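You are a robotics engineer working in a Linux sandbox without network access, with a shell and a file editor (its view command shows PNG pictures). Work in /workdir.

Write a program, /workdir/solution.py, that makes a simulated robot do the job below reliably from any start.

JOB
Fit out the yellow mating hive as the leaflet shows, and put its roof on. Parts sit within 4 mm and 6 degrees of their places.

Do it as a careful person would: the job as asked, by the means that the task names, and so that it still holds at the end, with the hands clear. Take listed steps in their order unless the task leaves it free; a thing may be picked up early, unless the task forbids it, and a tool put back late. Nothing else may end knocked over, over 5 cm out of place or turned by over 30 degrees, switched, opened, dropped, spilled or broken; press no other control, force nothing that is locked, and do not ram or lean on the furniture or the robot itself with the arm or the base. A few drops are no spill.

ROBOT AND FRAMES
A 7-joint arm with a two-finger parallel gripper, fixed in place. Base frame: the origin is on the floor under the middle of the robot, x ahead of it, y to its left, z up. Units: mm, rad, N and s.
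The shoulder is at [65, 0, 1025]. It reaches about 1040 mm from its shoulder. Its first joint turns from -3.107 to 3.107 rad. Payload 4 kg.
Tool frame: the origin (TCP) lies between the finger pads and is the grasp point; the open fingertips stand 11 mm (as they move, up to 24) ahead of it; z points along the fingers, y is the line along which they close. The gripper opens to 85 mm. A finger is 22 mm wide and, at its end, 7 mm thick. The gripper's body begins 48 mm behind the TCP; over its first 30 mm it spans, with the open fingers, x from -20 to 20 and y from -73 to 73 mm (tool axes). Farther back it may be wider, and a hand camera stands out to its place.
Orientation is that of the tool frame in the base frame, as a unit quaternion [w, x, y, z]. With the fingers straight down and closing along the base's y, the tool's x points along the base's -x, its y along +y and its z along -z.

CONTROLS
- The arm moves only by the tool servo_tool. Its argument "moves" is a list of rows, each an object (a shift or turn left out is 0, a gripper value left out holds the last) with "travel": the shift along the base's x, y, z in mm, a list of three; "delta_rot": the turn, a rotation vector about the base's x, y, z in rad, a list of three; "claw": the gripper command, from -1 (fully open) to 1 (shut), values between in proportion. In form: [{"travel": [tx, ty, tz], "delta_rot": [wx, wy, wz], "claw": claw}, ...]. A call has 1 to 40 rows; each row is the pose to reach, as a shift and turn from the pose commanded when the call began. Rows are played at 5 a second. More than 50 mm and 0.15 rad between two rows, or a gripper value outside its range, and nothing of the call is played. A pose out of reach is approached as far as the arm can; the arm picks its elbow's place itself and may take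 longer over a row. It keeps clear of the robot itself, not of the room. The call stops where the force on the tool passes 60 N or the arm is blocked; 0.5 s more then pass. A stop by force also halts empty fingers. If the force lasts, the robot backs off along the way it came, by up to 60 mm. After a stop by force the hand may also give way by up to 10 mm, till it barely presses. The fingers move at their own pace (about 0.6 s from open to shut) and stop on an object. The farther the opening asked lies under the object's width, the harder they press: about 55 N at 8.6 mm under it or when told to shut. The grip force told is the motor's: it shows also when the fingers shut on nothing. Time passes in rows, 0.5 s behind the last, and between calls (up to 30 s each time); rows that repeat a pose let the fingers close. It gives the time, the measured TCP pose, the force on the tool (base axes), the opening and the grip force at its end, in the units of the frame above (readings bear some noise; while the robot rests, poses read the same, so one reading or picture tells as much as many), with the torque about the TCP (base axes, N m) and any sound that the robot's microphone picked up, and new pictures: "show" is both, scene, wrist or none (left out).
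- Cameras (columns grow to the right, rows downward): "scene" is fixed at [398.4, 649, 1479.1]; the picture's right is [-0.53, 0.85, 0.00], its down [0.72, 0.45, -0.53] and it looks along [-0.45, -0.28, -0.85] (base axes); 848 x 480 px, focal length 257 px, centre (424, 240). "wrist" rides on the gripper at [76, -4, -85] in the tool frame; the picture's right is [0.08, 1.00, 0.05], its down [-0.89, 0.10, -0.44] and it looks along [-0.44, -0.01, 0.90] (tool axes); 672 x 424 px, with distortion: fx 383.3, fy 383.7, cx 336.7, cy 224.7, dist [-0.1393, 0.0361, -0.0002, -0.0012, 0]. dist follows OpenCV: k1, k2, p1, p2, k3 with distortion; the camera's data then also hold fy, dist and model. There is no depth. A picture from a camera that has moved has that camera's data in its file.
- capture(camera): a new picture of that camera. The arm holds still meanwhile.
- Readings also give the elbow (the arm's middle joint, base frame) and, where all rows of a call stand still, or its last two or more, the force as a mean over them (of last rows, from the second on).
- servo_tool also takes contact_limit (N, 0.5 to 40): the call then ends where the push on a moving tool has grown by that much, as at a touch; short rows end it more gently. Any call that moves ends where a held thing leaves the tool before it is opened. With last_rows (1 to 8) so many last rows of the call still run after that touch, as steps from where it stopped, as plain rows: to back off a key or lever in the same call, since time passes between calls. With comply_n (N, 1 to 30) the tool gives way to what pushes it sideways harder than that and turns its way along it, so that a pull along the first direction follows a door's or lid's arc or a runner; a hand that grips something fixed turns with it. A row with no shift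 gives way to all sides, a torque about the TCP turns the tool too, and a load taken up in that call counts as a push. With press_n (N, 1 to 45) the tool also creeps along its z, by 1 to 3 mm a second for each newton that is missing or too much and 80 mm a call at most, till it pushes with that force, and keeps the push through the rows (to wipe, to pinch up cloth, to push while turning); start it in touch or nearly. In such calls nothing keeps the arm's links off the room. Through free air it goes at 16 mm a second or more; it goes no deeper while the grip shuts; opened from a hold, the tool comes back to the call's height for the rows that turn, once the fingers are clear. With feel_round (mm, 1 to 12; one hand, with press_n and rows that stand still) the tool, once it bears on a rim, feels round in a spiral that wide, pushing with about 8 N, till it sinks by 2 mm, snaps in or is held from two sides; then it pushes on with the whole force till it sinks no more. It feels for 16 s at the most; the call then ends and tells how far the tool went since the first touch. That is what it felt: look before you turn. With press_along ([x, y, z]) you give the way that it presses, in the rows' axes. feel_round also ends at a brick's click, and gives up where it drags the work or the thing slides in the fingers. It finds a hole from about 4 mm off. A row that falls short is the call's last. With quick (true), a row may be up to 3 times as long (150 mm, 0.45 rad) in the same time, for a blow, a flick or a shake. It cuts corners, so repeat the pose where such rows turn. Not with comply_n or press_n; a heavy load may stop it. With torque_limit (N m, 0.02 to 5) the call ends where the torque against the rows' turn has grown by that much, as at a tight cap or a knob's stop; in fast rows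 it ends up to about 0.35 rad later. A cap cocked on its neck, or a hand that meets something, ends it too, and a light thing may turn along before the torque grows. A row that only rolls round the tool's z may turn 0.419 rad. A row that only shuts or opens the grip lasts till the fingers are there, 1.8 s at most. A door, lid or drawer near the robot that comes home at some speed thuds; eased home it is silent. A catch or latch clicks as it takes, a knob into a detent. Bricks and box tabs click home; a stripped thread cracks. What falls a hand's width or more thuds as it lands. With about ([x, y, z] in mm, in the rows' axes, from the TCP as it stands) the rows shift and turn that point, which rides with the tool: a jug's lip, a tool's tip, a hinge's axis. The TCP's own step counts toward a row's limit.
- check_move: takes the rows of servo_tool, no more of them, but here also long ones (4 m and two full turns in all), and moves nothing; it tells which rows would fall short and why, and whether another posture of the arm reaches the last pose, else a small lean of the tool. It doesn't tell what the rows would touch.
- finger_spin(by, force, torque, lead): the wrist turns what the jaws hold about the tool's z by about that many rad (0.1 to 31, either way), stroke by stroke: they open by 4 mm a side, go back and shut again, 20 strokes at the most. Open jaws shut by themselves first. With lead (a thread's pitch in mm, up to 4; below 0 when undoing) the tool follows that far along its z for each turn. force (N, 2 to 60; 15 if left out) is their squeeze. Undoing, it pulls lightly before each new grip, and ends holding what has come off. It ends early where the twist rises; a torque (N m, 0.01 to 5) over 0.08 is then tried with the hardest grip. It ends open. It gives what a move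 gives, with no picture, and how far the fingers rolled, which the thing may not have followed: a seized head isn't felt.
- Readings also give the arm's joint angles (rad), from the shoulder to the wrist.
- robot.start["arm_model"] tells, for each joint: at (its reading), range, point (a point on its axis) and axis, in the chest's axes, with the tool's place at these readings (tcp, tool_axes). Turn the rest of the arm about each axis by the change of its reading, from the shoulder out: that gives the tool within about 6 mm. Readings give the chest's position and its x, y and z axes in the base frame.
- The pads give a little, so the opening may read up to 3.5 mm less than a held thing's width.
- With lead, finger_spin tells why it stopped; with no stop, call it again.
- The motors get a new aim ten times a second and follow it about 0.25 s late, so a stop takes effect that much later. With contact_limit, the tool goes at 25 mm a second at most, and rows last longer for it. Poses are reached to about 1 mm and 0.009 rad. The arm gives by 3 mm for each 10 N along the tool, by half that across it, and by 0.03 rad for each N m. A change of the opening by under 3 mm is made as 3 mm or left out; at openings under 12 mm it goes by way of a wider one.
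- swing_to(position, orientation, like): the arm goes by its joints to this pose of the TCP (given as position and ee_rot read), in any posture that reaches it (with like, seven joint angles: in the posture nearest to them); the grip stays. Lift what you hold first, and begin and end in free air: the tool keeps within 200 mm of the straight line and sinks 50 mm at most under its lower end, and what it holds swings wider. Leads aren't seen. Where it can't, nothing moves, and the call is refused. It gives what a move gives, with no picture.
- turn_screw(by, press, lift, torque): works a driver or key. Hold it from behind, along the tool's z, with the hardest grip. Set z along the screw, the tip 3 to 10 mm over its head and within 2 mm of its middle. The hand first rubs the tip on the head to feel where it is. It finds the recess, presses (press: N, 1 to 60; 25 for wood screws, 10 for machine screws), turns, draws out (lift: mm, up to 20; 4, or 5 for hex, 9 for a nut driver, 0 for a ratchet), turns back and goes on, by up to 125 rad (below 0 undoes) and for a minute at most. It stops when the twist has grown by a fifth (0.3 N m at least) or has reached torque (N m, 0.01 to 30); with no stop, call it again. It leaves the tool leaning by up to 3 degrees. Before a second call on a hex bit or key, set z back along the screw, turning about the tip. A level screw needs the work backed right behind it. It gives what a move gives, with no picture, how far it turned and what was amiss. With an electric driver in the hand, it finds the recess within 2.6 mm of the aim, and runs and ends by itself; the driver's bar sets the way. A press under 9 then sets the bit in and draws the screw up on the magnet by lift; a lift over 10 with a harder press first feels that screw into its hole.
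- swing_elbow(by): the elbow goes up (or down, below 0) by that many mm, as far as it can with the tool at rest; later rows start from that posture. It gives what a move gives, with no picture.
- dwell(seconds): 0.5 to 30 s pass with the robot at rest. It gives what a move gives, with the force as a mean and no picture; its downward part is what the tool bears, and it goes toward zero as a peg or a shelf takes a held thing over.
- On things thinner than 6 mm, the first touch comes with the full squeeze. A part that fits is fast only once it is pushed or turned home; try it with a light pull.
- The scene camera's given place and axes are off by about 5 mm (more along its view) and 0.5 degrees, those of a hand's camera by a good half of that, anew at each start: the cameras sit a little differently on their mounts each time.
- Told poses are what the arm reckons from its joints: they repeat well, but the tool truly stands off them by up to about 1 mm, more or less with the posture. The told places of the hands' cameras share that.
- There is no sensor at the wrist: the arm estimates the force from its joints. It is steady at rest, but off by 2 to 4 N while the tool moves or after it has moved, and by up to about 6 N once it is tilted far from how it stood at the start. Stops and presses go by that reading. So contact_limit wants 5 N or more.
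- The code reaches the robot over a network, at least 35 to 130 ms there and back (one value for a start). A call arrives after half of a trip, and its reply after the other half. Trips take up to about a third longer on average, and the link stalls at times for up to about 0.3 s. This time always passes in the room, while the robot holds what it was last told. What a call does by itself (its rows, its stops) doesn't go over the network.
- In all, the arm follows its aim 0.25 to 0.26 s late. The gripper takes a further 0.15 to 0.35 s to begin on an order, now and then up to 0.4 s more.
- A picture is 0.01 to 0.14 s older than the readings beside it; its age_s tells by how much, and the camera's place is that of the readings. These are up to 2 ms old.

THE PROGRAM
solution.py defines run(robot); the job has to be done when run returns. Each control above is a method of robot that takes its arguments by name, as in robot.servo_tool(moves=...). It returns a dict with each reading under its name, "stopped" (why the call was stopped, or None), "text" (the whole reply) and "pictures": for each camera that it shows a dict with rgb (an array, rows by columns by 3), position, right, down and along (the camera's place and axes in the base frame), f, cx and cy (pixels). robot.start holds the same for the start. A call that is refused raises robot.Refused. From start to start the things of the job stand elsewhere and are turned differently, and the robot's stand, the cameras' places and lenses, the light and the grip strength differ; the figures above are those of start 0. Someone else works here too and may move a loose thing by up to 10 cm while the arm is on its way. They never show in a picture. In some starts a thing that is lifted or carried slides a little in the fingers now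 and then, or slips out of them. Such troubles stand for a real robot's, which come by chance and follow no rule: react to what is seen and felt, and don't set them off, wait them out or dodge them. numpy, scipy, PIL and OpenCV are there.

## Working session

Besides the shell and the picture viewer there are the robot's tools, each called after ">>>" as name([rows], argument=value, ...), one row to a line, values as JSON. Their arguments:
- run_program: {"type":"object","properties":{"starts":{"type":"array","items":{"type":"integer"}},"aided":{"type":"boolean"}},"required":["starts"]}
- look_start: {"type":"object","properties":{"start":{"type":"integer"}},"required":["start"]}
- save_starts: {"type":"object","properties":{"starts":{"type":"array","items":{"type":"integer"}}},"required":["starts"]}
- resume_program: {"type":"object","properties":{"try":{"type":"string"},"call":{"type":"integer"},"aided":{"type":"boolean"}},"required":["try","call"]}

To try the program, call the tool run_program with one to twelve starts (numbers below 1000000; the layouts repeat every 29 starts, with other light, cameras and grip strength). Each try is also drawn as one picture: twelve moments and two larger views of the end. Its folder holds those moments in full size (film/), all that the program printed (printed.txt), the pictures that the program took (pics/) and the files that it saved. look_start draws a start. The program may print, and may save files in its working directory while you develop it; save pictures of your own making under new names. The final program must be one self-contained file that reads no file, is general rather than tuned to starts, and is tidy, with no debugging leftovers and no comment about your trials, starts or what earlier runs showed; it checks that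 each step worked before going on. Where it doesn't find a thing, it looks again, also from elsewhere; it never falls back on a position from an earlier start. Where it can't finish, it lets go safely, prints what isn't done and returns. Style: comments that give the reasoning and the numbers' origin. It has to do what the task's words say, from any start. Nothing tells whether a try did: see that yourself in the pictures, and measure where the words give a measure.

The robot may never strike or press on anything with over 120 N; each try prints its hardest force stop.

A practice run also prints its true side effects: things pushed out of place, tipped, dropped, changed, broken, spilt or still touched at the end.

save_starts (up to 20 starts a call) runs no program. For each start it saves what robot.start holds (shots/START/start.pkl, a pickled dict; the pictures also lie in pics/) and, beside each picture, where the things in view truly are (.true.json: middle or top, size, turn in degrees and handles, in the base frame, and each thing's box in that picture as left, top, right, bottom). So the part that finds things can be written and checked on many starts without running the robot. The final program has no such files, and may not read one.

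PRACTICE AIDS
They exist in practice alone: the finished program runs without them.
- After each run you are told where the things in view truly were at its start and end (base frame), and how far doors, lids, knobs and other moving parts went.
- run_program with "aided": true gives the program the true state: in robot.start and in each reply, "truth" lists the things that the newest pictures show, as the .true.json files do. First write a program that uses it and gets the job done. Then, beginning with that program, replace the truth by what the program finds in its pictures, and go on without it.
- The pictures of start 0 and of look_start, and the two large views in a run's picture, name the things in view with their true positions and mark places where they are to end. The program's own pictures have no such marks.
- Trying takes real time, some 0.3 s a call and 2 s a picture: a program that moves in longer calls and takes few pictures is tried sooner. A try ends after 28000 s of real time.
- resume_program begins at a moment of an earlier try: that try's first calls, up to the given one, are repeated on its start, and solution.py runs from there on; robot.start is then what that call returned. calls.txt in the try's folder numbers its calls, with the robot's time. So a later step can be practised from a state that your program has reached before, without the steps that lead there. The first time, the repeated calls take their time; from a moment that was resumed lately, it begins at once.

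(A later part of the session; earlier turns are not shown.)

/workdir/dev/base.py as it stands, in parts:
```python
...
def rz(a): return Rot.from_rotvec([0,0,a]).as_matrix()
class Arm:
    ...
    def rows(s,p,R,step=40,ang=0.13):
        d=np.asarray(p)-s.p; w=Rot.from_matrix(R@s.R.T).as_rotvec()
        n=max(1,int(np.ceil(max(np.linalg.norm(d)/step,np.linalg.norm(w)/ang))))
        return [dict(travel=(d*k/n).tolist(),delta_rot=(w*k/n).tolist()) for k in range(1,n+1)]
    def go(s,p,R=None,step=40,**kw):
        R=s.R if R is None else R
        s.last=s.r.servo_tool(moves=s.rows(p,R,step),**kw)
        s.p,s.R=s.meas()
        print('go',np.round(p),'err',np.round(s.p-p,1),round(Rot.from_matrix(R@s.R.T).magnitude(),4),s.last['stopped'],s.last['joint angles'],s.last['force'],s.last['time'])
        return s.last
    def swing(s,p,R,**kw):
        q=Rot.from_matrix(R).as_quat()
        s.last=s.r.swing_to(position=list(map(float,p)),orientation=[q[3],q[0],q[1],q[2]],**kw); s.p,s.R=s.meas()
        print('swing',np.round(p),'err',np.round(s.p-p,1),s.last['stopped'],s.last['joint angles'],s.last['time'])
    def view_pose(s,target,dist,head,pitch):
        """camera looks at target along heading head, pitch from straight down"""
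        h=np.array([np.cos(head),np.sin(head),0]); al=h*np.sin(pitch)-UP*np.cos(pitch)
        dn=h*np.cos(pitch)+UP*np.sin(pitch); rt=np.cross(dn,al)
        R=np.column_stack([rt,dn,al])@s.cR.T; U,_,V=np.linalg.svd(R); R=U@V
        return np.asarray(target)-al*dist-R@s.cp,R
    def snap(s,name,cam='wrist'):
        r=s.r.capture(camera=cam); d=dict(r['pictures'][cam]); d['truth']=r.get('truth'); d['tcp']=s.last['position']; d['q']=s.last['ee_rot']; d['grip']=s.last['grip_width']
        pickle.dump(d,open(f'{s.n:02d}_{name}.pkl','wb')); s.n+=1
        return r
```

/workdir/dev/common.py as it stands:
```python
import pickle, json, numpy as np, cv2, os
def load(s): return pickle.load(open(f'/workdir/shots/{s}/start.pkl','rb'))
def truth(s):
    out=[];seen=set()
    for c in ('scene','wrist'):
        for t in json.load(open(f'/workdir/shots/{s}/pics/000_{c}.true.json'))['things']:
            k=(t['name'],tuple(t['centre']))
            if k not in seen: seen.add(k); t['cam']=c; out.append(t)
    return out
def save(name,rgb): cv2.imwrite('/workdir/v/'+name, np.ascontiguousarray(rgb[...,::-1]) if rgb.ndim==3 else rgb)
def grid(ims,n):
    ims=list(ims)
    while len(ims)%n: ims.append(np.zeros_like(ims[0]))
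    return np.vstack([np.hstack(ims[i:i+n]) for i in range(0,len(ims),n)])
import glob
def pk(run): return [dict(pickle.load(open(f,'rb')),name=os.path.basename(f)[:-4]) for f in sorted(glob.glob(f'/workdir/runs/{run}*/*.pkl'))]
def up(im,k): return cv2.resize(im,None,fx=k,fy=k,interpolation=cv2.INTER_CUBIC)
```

View /workdir/v/a.png

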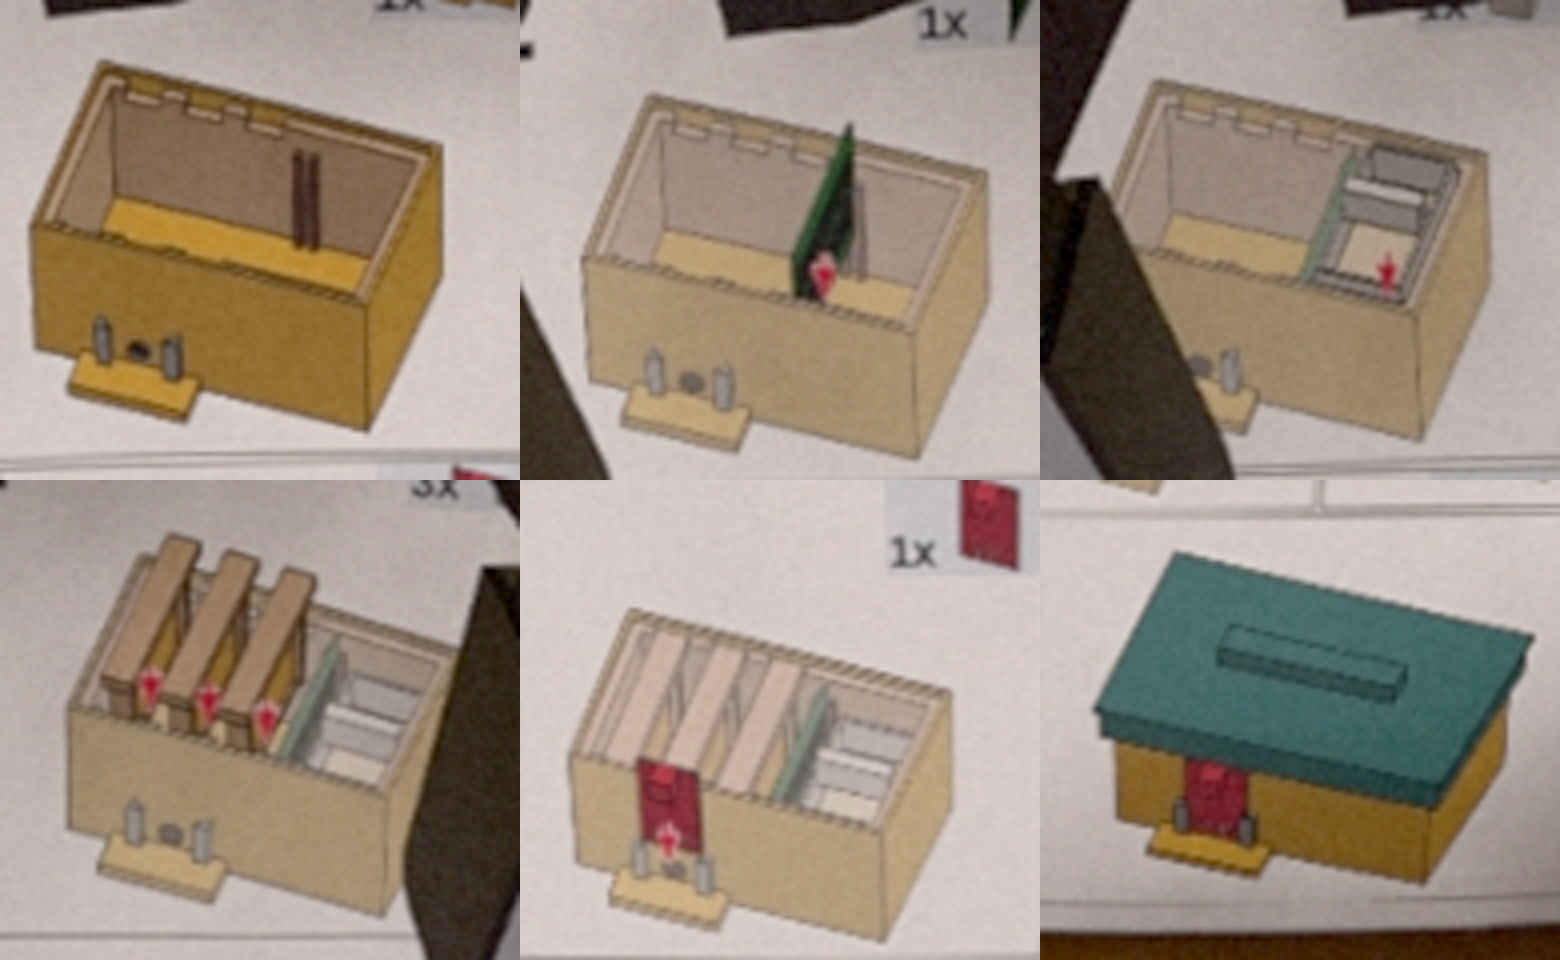

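View /workdir/v/b.png

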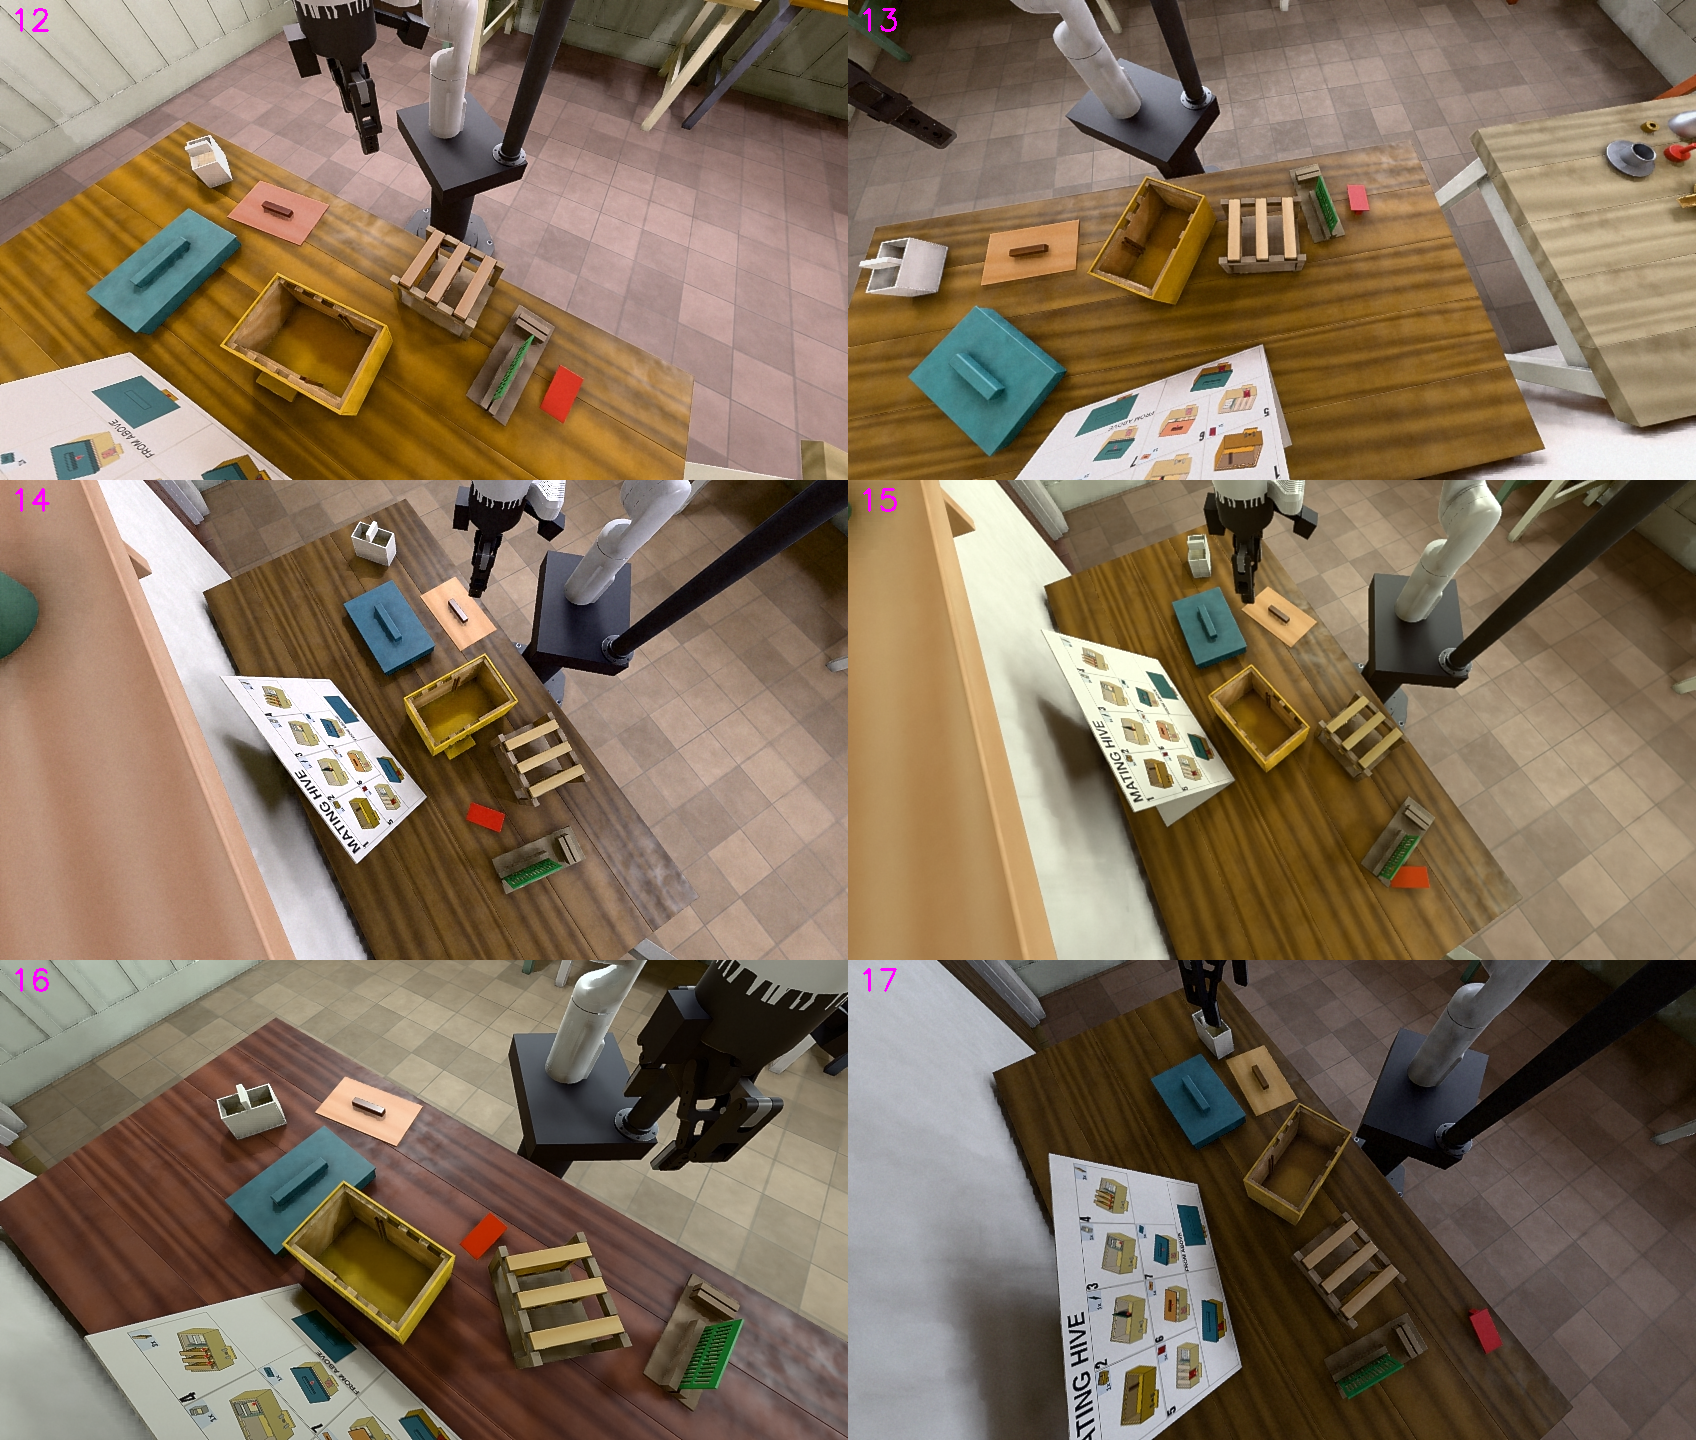

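View /workdir/v/c.png

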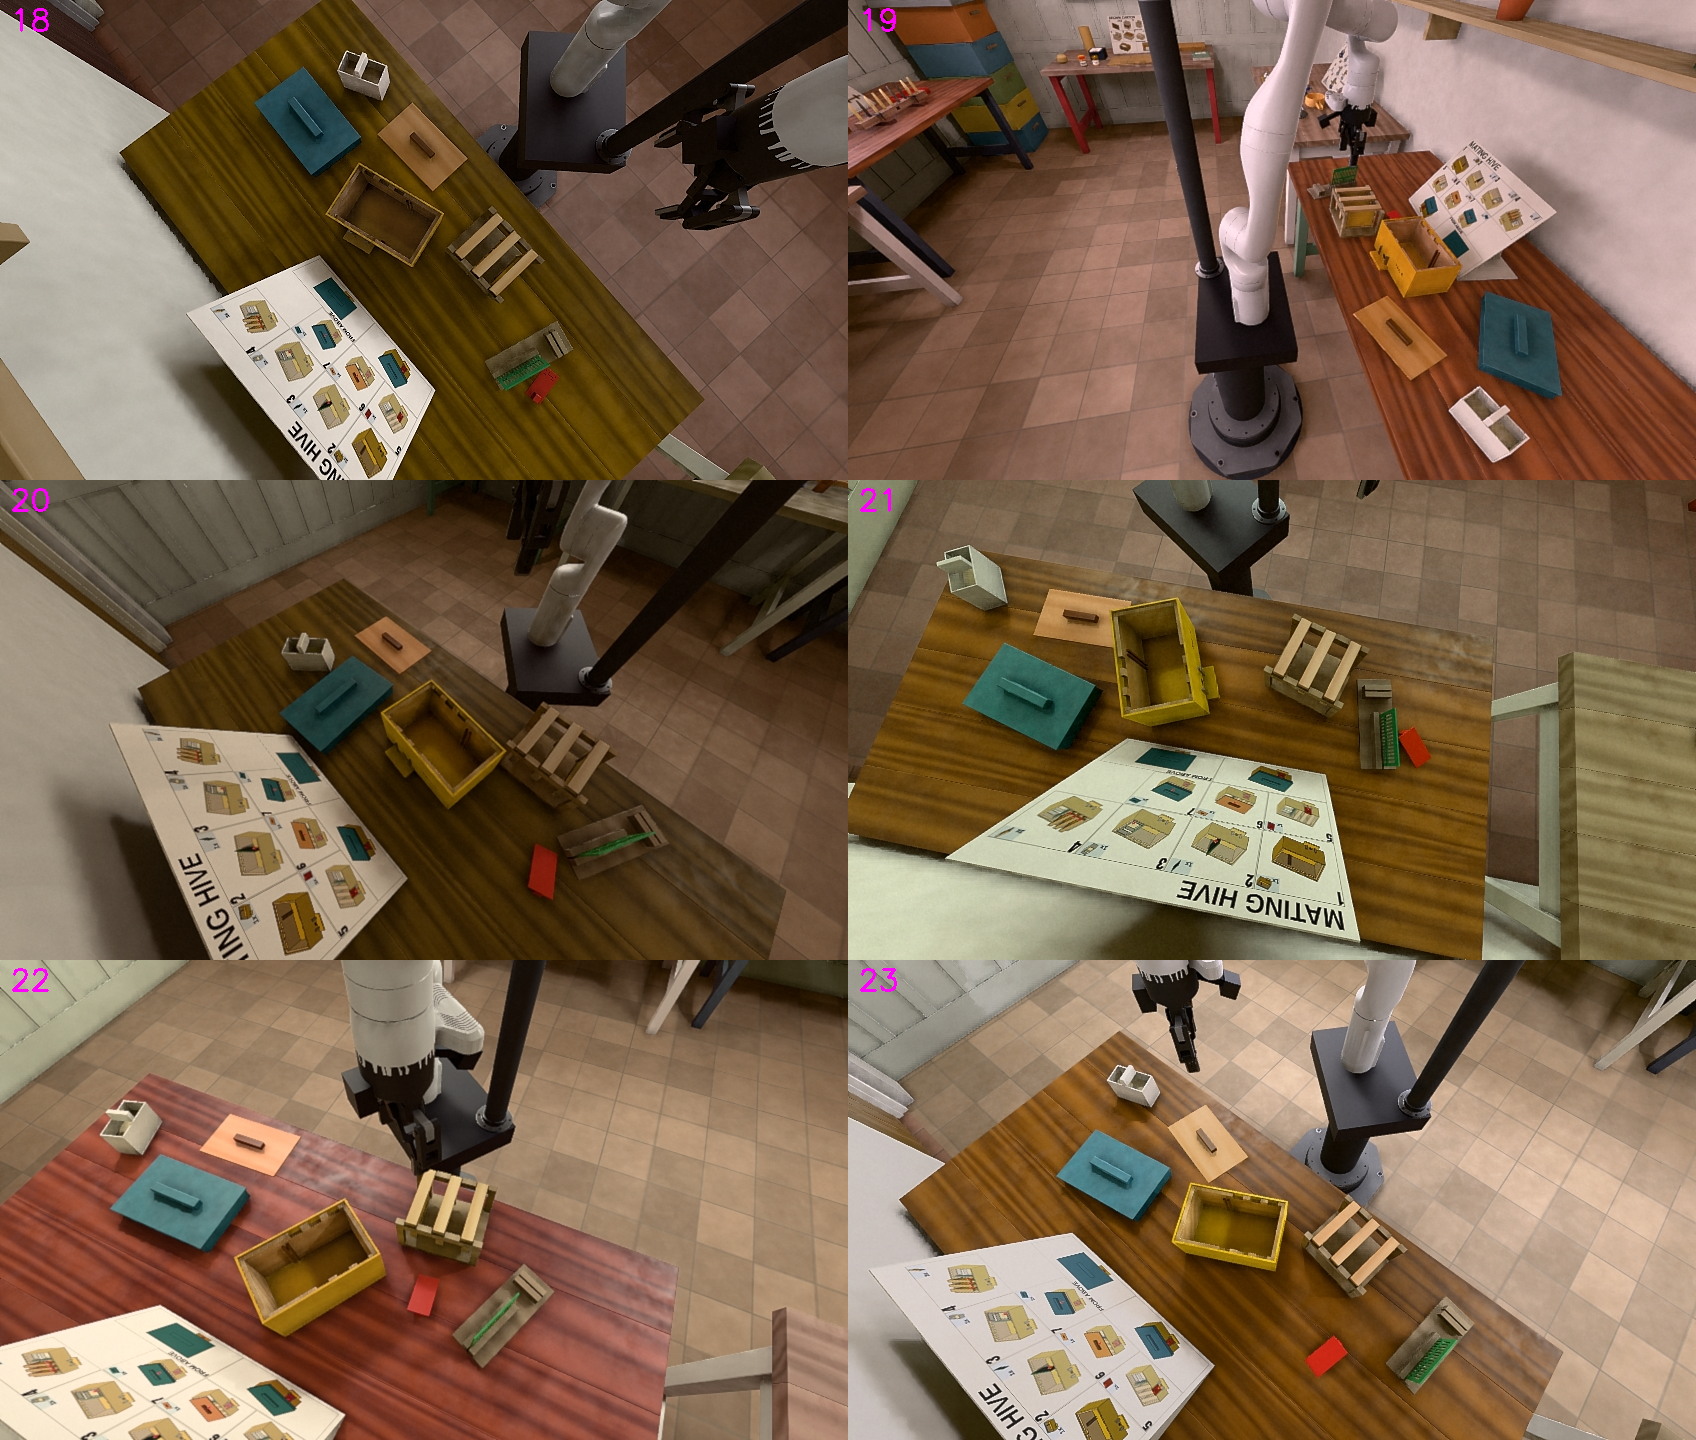

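View /workdir/v/d.png

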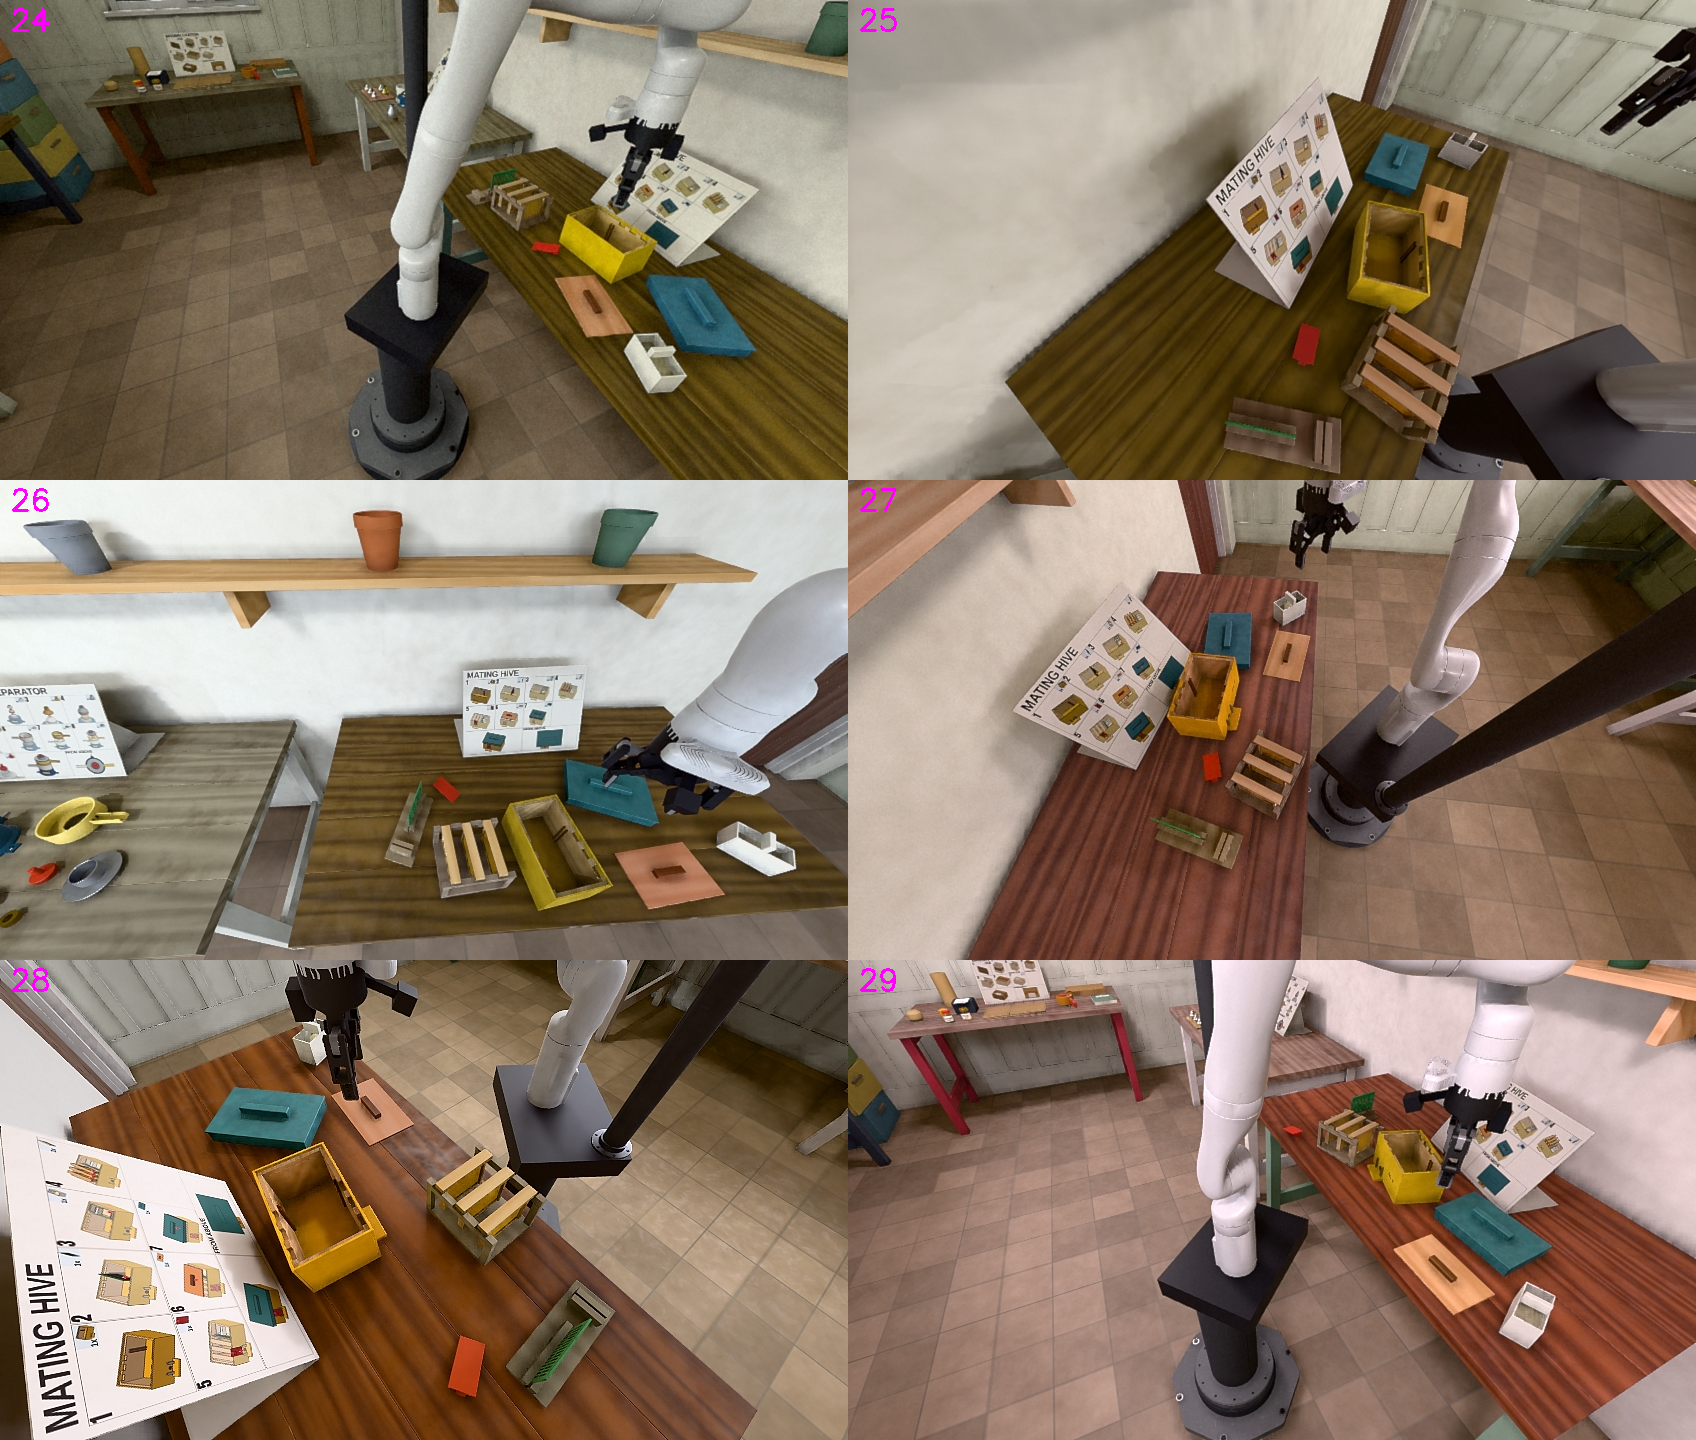

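```bash
cd /workdir; cat dev/base.py > solution.py; cat >> solution.py <<'E'
def run(robot):
    a=Arm(robot)
    T={t['name']:t for t in robot.start['truth']}
    def wrap(x): return (x+np.pi)%(2*np.pi)-np.pi
    def move(p,R):
        # turn by way that joint 7 allows
        def hd(R): return np.arctan2(R[1,1],R[0,1])
        d=wrap(hd(R)-hd(a.R)); j7=a.last['joint angles'][6]
        daz=np.arctan2(p[1],p[0]-60)-np.arctan2(a.p[1],a.p[0]-60)
        if abs(j7+d-daz)>2.9 and abs(j7-(d-daz))>2.9 or True:
            c=robot.check_move(moves=a.rows(p,R)[:40])
            if 'every row' in c['text'] and len(a.rows(p,R))<=40: return a.go(p,R)
            print(c['text'][:300])
        try:
            a.go([a.p[0],a.p[1],1050]); a.swing([p[0],p[1],1050],R); a.go(p,R)
        except robot.Refused as e: print('refused',e)
    def look(name,c,d,head,pitch):
        p,R=a.view_pose(c,d,np.radians(head),np.radians(pitch))
        a.go([a.p[0],a.p[1],max(a.p[2],950)])
        move(np.array([p[0],p[1],max(p[2],950)]),R)
        if p[2]<950: a.go(p,R)
        a.snap(name)
    def loc(n,v): return np.array(T[n]['centre'])+rz(np.radians(T[n]['yaw']))@np.array(v,float)
    y=T['hive body']['yaw']
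    if T['entrance slide']['tilt']<85:
        look('hive',loc('hive body',[0,40,55]),220,y+90,0)
        look('hive',loc('hive body',[-40,70,35]),200,y+90,30)
        look('hive',loc('hive body',[40,70,35]),200,y+90,30)
        look('hive',loc('hive body',[-40,-60,-20]),200,y+90,50)
        look('hive',loc('hive body',[-40,-50,-20]),220,y+90,8)
        look('hive',loc('hive body',[-20,-80,-20]),230,y+20,30)
        look('hive',loc('hive body',[50,10,55]),230,y,20)
        look('hive',loc('hive body',[-50,10,55]),230,y+180,20)
        y=T['frame stand']['yaw']
        look('stand',loc('frame stand',[0,20,45]),220,y+90,0)
        look('stand',loc('frame stand',[0,-20,45]),220,y+90,50)
        look('stand',loc('frame stand',[-20,0,45]),220,y,45)
        y=T['queen excluder']['yaw']
        look('excl',loc('queen excluder',[0,-30,10]),240,y,45)
        look('excl',loc('queen excluder',[0,-20,10]),220,y+90,20)
        y=T['fondant feeder']['yaw']
        look('feeder',loc('fondant feeder',[0,-20,45]),180,y-90,0)
        look('feeder',loc('fondant feeder',[0,-20,45]),190,y-90,45)
        look('feeder',loc('fondant feeder',[-20,0,45]),190,y-180,40)
        y=T['crown board']['yaw']
        look('crown',loc('crown board',[0,20,0]),260,y+90,10)
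        look('crown',loc('crown board',[40,0,0]),300,y,35)
        y=T['hive roof']['yaw']
        look('roof',loc('hive roof',[0,20,20]),270,y+90,10)
        look('roof',loc('hive roof',[-30,0,20]),300,y+160,50)
        a.snap('scene','scene')
    for hd,pt in ((70,0),(160,40),(-20,40),(-80,30)):
        h=np.array([np.cos(np.radians(hd)),np.sin(np.radians(hd)),0])
        look('slide',np.array(T['entrance slide']['centre'])+h*15,250 if pt<30 else 300,hd,pt)
E
```

```text
(no output)
```

>>> run_program(starts=[11,18], aided=true)

```text
start 11: the program ran to its end; ended at 143 s after 129 calls; force stops 0; side effects: none; picture: runs/006_start11/film.png
truly, at the start (base frame, mm): hive body middle [418.0, 238.0, 793.0], turned -58.0 degrees; wax frame middle [336.0, 535.0, 801.0], turned 149.0 degrees; wax frame middle [380.0, 508.0, 801.0], turned 149.0 degrees; wax frame middle [424.0, 481.0, 801.0], turned 149.0 degrees; queen excluder middle [255.0, 618.0, 790.0], turned -35.0 degrees; entrance slide middle [195.0, 707.0, 742.0], turned 164.0 degrees; fondant feeder middle [767.0, -41.0, 782.0], turned 108.0 degrees; crown board middle [636.0, 76.0, 748.0], turned -33.0 degrees; hive roof middle [598.0, 386.0, 764.0], turned -50.0 degrees; frame stand middle [380.0, 508.0, 788.0], turned -31.0 degrees
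truly, at the end (base frame, mm): hive body middle [444.0, 255.0, 793.0], turned -58.0 degrees; wax frame middle [336.0, 535.0, 801.0], turned 149.0 degrees; wax frame middle [380.0, 508.0, 801.0], turned 149.0 degrees; wax frame middle [424.0, 481.0, 801.0], turned 149.0 degrees; queen excluder middle [255.0, 618.0, 790.0], turned -35.0 degrees; entrance slide middle [195.0, 707.0, 742.0], turned 164.0 degrees; fondant feeder middle [767.0, -41.0, 782.0], turned 108.0 degrees; crown board middle [636.0, 76.0, 748.0], turned -33.0 degrees; hive roof middle [598.0, 386.0, 764.0], turned -50.0 degrees; slotted block middle [231.0, 586.0, 752.0], turned -35.0 degrees; frame stand middle [380.0, 508.0, 788.0], turned -31.0 degrees
ar posture reaches the last pose from here)
go [ 617.  290. 1050.] err [-0.7 -1.3 -0.3] 0.0027 None [0.183, 0.974, -0.403, 0.431, -0.14, 1.833, -1.714] [-2.0, -1.9, -2.8] 121.0
refused it found no way there; nothing moved
go [209. 760. 889.] err [ 153.1 -176.2   60.8] 0.4207 None [1.031, 1.23, -0.15, 0.061, 0.016, 1.984, -2.794] [-1.4, 0.2, -0.1] 124.3
go [362. 584. 950.] err [ 0.1 -0.1 -0.9] 0.0028 None [1.031, 1.232, -0.15, 0.061, 0.016, 1.984, -2.794] [-1.6, 0.5, -0.1] 125.2
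would fall short: row 5, 6, 7, 8, 9, 10, 11 (row 5: joint 4 at its end (1 is at the shoulder); short by 13.0 mm and 0.122 rad; no clear posture reaches the last pose from here; it does with the tool turned by [0.454, -0.192, -0.157] rad about the base axes)
go [ 362.  584. 1050.] err [ -0.4  -0.6 -70. ] 0.0342 None [1.033, 1.206, -0.365, 0.021, 0.227, 2.016, -2.8] [-0.9, -0.3, -0.9] 132.4
refused it found no way there; nothing moved
go [269. 674. 918.] err [ 46.4 -48.2  31.9] 0.6928 None [1.08, 1.246, -0.367, 0.044, 0.14, 1.932, -2.241] [-1.2, -0.9, -0.8] 134.4
go [316. 626. 950.] err [0.3 0.  0.2] 0.0027 None [1.08, 1.246, -0.367, 0.044, 0.14, 1.93, -2.243] [-1.1, -1.1, -0.7] 135.3
would fall short: row 10, 11, 12, 13, 14, 15, 16, 17, 18, 19, 20 (row 10: joint 7 at its end (1 is at the shoulder); short by 9.0 mm and 0.105 rad; no clear posture reaches the last pose from here; it does with the tool turned by [0.454, 0.209, 0.14] rad about the base axes)
go [ 316.  626. 1050.] err [ -0.5  -0.5 -93.9] 0.0064 None [1.084, 1.246, -0.365, 0.021, 0.138, 1.948, -2.243] [-1.2, 0.7, -1.4] 136.3
refused it found no way there; nothing moved
go [121. 740. 918.] err [104.5 -61.7  20.4] 1.3334 None [1.723, 1.164, 1.487, 0.864, -1.314, 1.606, -3.053] [-2.3, -0.1, -2.0] 140.2
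go [225. 678. 950.] err [-0.1 -0.1  0.8] 0.0 None [1.717, 1.216, 1.672, 0.838, -1.477, 1.714, -3.056] [-2.1, 0.2, -0.1] 141.1
would fall short: row 1, 2, 3, 4, 5, 6, 7, 8, 9, 10, 11, 12, 13, 14, 15, 16, 17, 18, 19 (row 1: joint 7 at its end (1 is at the shoulder); short by 4.0 mm and 0.122 rad; no clear posture reaches the last pose from here; it does with the tool turned by [0.524, 0.07, 0.052] rad about the base axes)
go [ 225.  678. 1050.] err [ -1.7   0.  -95.2] 0.0072 None [1.721, 1.211, 1.674, 0.831, -1.47, 1.716, -3.063] [-1.7, -1.5, -1.8] 141.9
refused it found no way there; nothing moved
go [192. 756. 932.] err [ 31.5 -78.4  22.3] 2.3767 None [1.721, 1.211, 1.674, 0.833, -1.47, 1.716, -3.063] [-1.6, -1.7, -1.7] 143.0

start 18: the program ran to its end; ended at 19 s after 24 calls; force stops 0; side effects: none; picture: runs/006_start18/film.png
truly, at the start (base frame, mm): hive body middle [493.0, 405.0, 796.0], turned 152.0 degrees; wax frame middle [211.0, 497.0, 804.0], turned -43.0 degrees; wax frame middle [249.0, 462.0, 804.0], turned 137.0 degrees; wax frame middle [286.0, 426.0, 804.0], turned 137.0 degrees; queen excluder middle [174.0, 708.0, 793.0], turned -58.0 degrees; entrance slide middle [106.0, 753.0, 751.0], turned -35.0 degrees; fondant feeder middle [570.0, 46.0, 785.0], turned -108.0 degrees; crown board middle [420.0, 200.0, 751.0], turned 137.0 degrees; hive roof middle [699.0, 164.0, 767.0], turned -47.0 degrees; frame stand middle [249.0, 462.0, 791.0], turned -43.0 degrees
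truly, at the end (base frame, mm): hive body middle [493.0, 405.0, 796.0], turned 152.0 degrees; wax frame middle [211.0, 497.0, 804.0], turned -43.0 degrees; wax frame middle [249.0, 462.0, 804.0], turned 137.0 degrees; wax frame middle [286.0, 426.0, 804.0], turned 137.0 degrees; queen excluder middle [174.0, 708.0, 793.0], turned -58.0 degrees; entrance slide middle [106.0, 753.0, 751.0], turned -35.0 degrees; fondant feeder middle [570.0, 46.0, 785.0], turned -108.0 degrees; crown board middle [420.0, 200.0, 751.0], turned 137.0 degrees; hive roof middle [699.0, 164.0, 767.0], turned -47.0 degrees; slotted block middle [140.0, 688.0, 755.0], turned -58.0 degrees; frame stand middle [249.0, 462.0, 791.0], turned -43.0 degrees
7, -0.03, 1.555, 0.003, 1.459, 1.667] [-0.3, -0.3, -0.3] 1.3
would fall short: row 7, 8, 9, 10, 11, 12 (row 7: joint 6 at its end (1 is at the shoulder); short by 18.0 mm and 0.052 rad; no clear posture reaches the last pose from here)
go [  95.  364. 1050.] err [ 0.4 -0.7  0.5] 0.002 None [1.433, 0.148, -0.042, 1.684, 0.007, 1.311, 1.663] [-1.1, -0.8, 0.5] 2.4
refused it found no way there; nothing moved
go [130. 806. 892.] err [ -14.7 -180.1   63.5] 0.5503 None [1.429, 1.197, -0.152, 0.129, 0.045, 2.035, 2.429] [1.4, -0.4, -1.3] 5.5
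go [115. 626. 956.] err [-0.1 -0.1  0.1] 0.0 None [1.429, 1.197, -0.152, 0.131, 0.045, 2.035, 2.429] [1.2, -0.4, -1.6] 6.4
would fall short: row 8, 9, 10, 11, 12, 13, 14, 15, 16, 17 (row 8: joint 7 at its end (1 is at the shoulder); short by 10.0 mm and 0.14 rad; no clear posture reaches the last pose from here; it does with the tool turned by [0.244, -0.07, -0.087] rad about the base axes)
go [ 115.  626. 1050.] err [  0.2  -0.4 -91.1] 0.0 None [1.431, 1.21, -0.15, 0.089, 0.045, 2.063, 2.429] [-0.2, 0.2, -0.1] 7.3
refused it found no way there; nothing moved
go [178. 732. 925.] err [-36.4 -63.5  19.9] 1.2802 None [1.258, 1.288, -1.73, 0.398, 1.522, 1.901, 3.054] [-0.3, -0.8, 0.8] 11.1
go [141. 668. 950.] err [ 0.3 -0.1 -0.2] 0.004 None [1.276, 1.306, -1.887, 0.38, 1.681, 1.943, 3.061] [0.9, -0.8, -1.0] 12.0
would fall short: row 6, 7, 8, 9, 10, 11, 12, 13, 14, 15 (row 6: joint 4 at its end (1 is at the shoulder); short by 7.0 mm and 0.07 rad; no clear posture reaches the last pose from here)
go [ 141.  668. 1050.] err [ -1.3  -1.  -94.8] 0.004 None [1.279, 1.297, -1.881, 0.374, 1.676, 1.948, 3.063] [-0.1, -0.7, -1.6] 12.9
refused it found no way there; nothing moved
go [ 34. 774. 925.] err [ 63.8 -66.6  17.8] 1.1561 None [1.567, 1.276, -1.674, 0.019, 1.766, 1.84, 2.443] [0.1, 0.2, 1.1] 15.5
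go [ 98. 708. 950.] err [-0.1 -0.7 -0.1] 0.0064 None [1.567, 1.267, -1.672, 0.019, 1.765, 1.845, 2.443] [-0.3, -0.6, -1.4] 16.5
would fall short: row 1, 2, 3, 4, 5, 6, 7, 8, 9, 10, 11, 12, 13, 14, 15, 16, 17 (row 1: joint 4 at its end (1 is at the shoulder); short by 6.0 mm and 0.122 rad; no clear posture reaches the last pose from here)
go [  98.  707. 1050.] err [  0.2  -0.3 -99.4] 0.0 None [1.567, 1.265, -1.672, 0.019, 1.763, 1.847, 2.443] [-1.0, -0.6, -0.4] 17.9
refused it found no way there; nothing moved
go [ 94. 795. 938.] err [  4.  -87.8  11.3] 2.1201 None [1.567, 1.267, -1.667, 0.019, 1.761, 1.847, 2.379] [-0.2, -0.9, 1.2] 19.2
```

```bash
cd /workdir/dev; cat >> common.py <<'E'
def gam(im,g=0.75): return (255*(im/255.)**g).astype(np.uint8)
def lab(im,t):
    im=np.ascontiguousarray(im).copy(); cv2.putText(im,str(t),(5,20),0,0.6,(255,0,255),2); return im
E
python3 -c "
from common import *
P=pk('006_start11')
for p in P: print(p['name'],[t['centre'] for t in p['truth'] if t['name']=='hive body'],end='; ')
save('a.png',grid([lab(gam(p['rgb']),p['name']) for p in P[:8]],2))
save('b.png',grid([lab(gam(p['rgb']),p['name']) for p in P[8:16]],2))
"
```

```text
00_hive [[418.0, 238.0, 793.0]]; 01_hive [[418.0, 238.0, 793.0]]; 02_hive [[418.0, 238.0, 793.0]]; 03_hive [[444.0, 255.0, 793.0]]; 04_hive [[444.0, 255.0, 793.0]]; 05_hive [[444.0, 255.0, 793.0]]; 06_hive [[444.0, 255.0, 793.0]]; 07_hive [[444.0, 255.0, 793.0]]; 08_stand [[444.0, 255.0, 793.0]]; 09_stand [[444.0, 255.0, 793.0]]; 10_stand [[444.0, 255.0, 793.0]]; 11_excl [[444.0, 255.0, 793.0]]; 12_excl [[444.0, 255.0, 793.0]]; 13_feeder [[444.0, 255.0, 793.0]]; 14_feeder [[444.0, 255.0, 793.0]]; 15_feeder [[444.0, 255.0, 793.0]]; 16_crown [[444.0, 255.0, 793.0]]; 17_crown [[444.0, 255.0, 793.0]]; 18_roof [[444.0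, 255.0, 793.0]]; 19_roof [[444.0, 255.0, 793.0]]; 20_scene [[444.0, 255.0, 793.0]]; 21_slide [[444.0, 255.0, 793.0]]; 22_slide [[444.0, 255.0, 793.0]]; 23_slide [[444.0, 255.0, 793.0]]; 24_slide [[444.0, 255.0, 793.0]]; 
```

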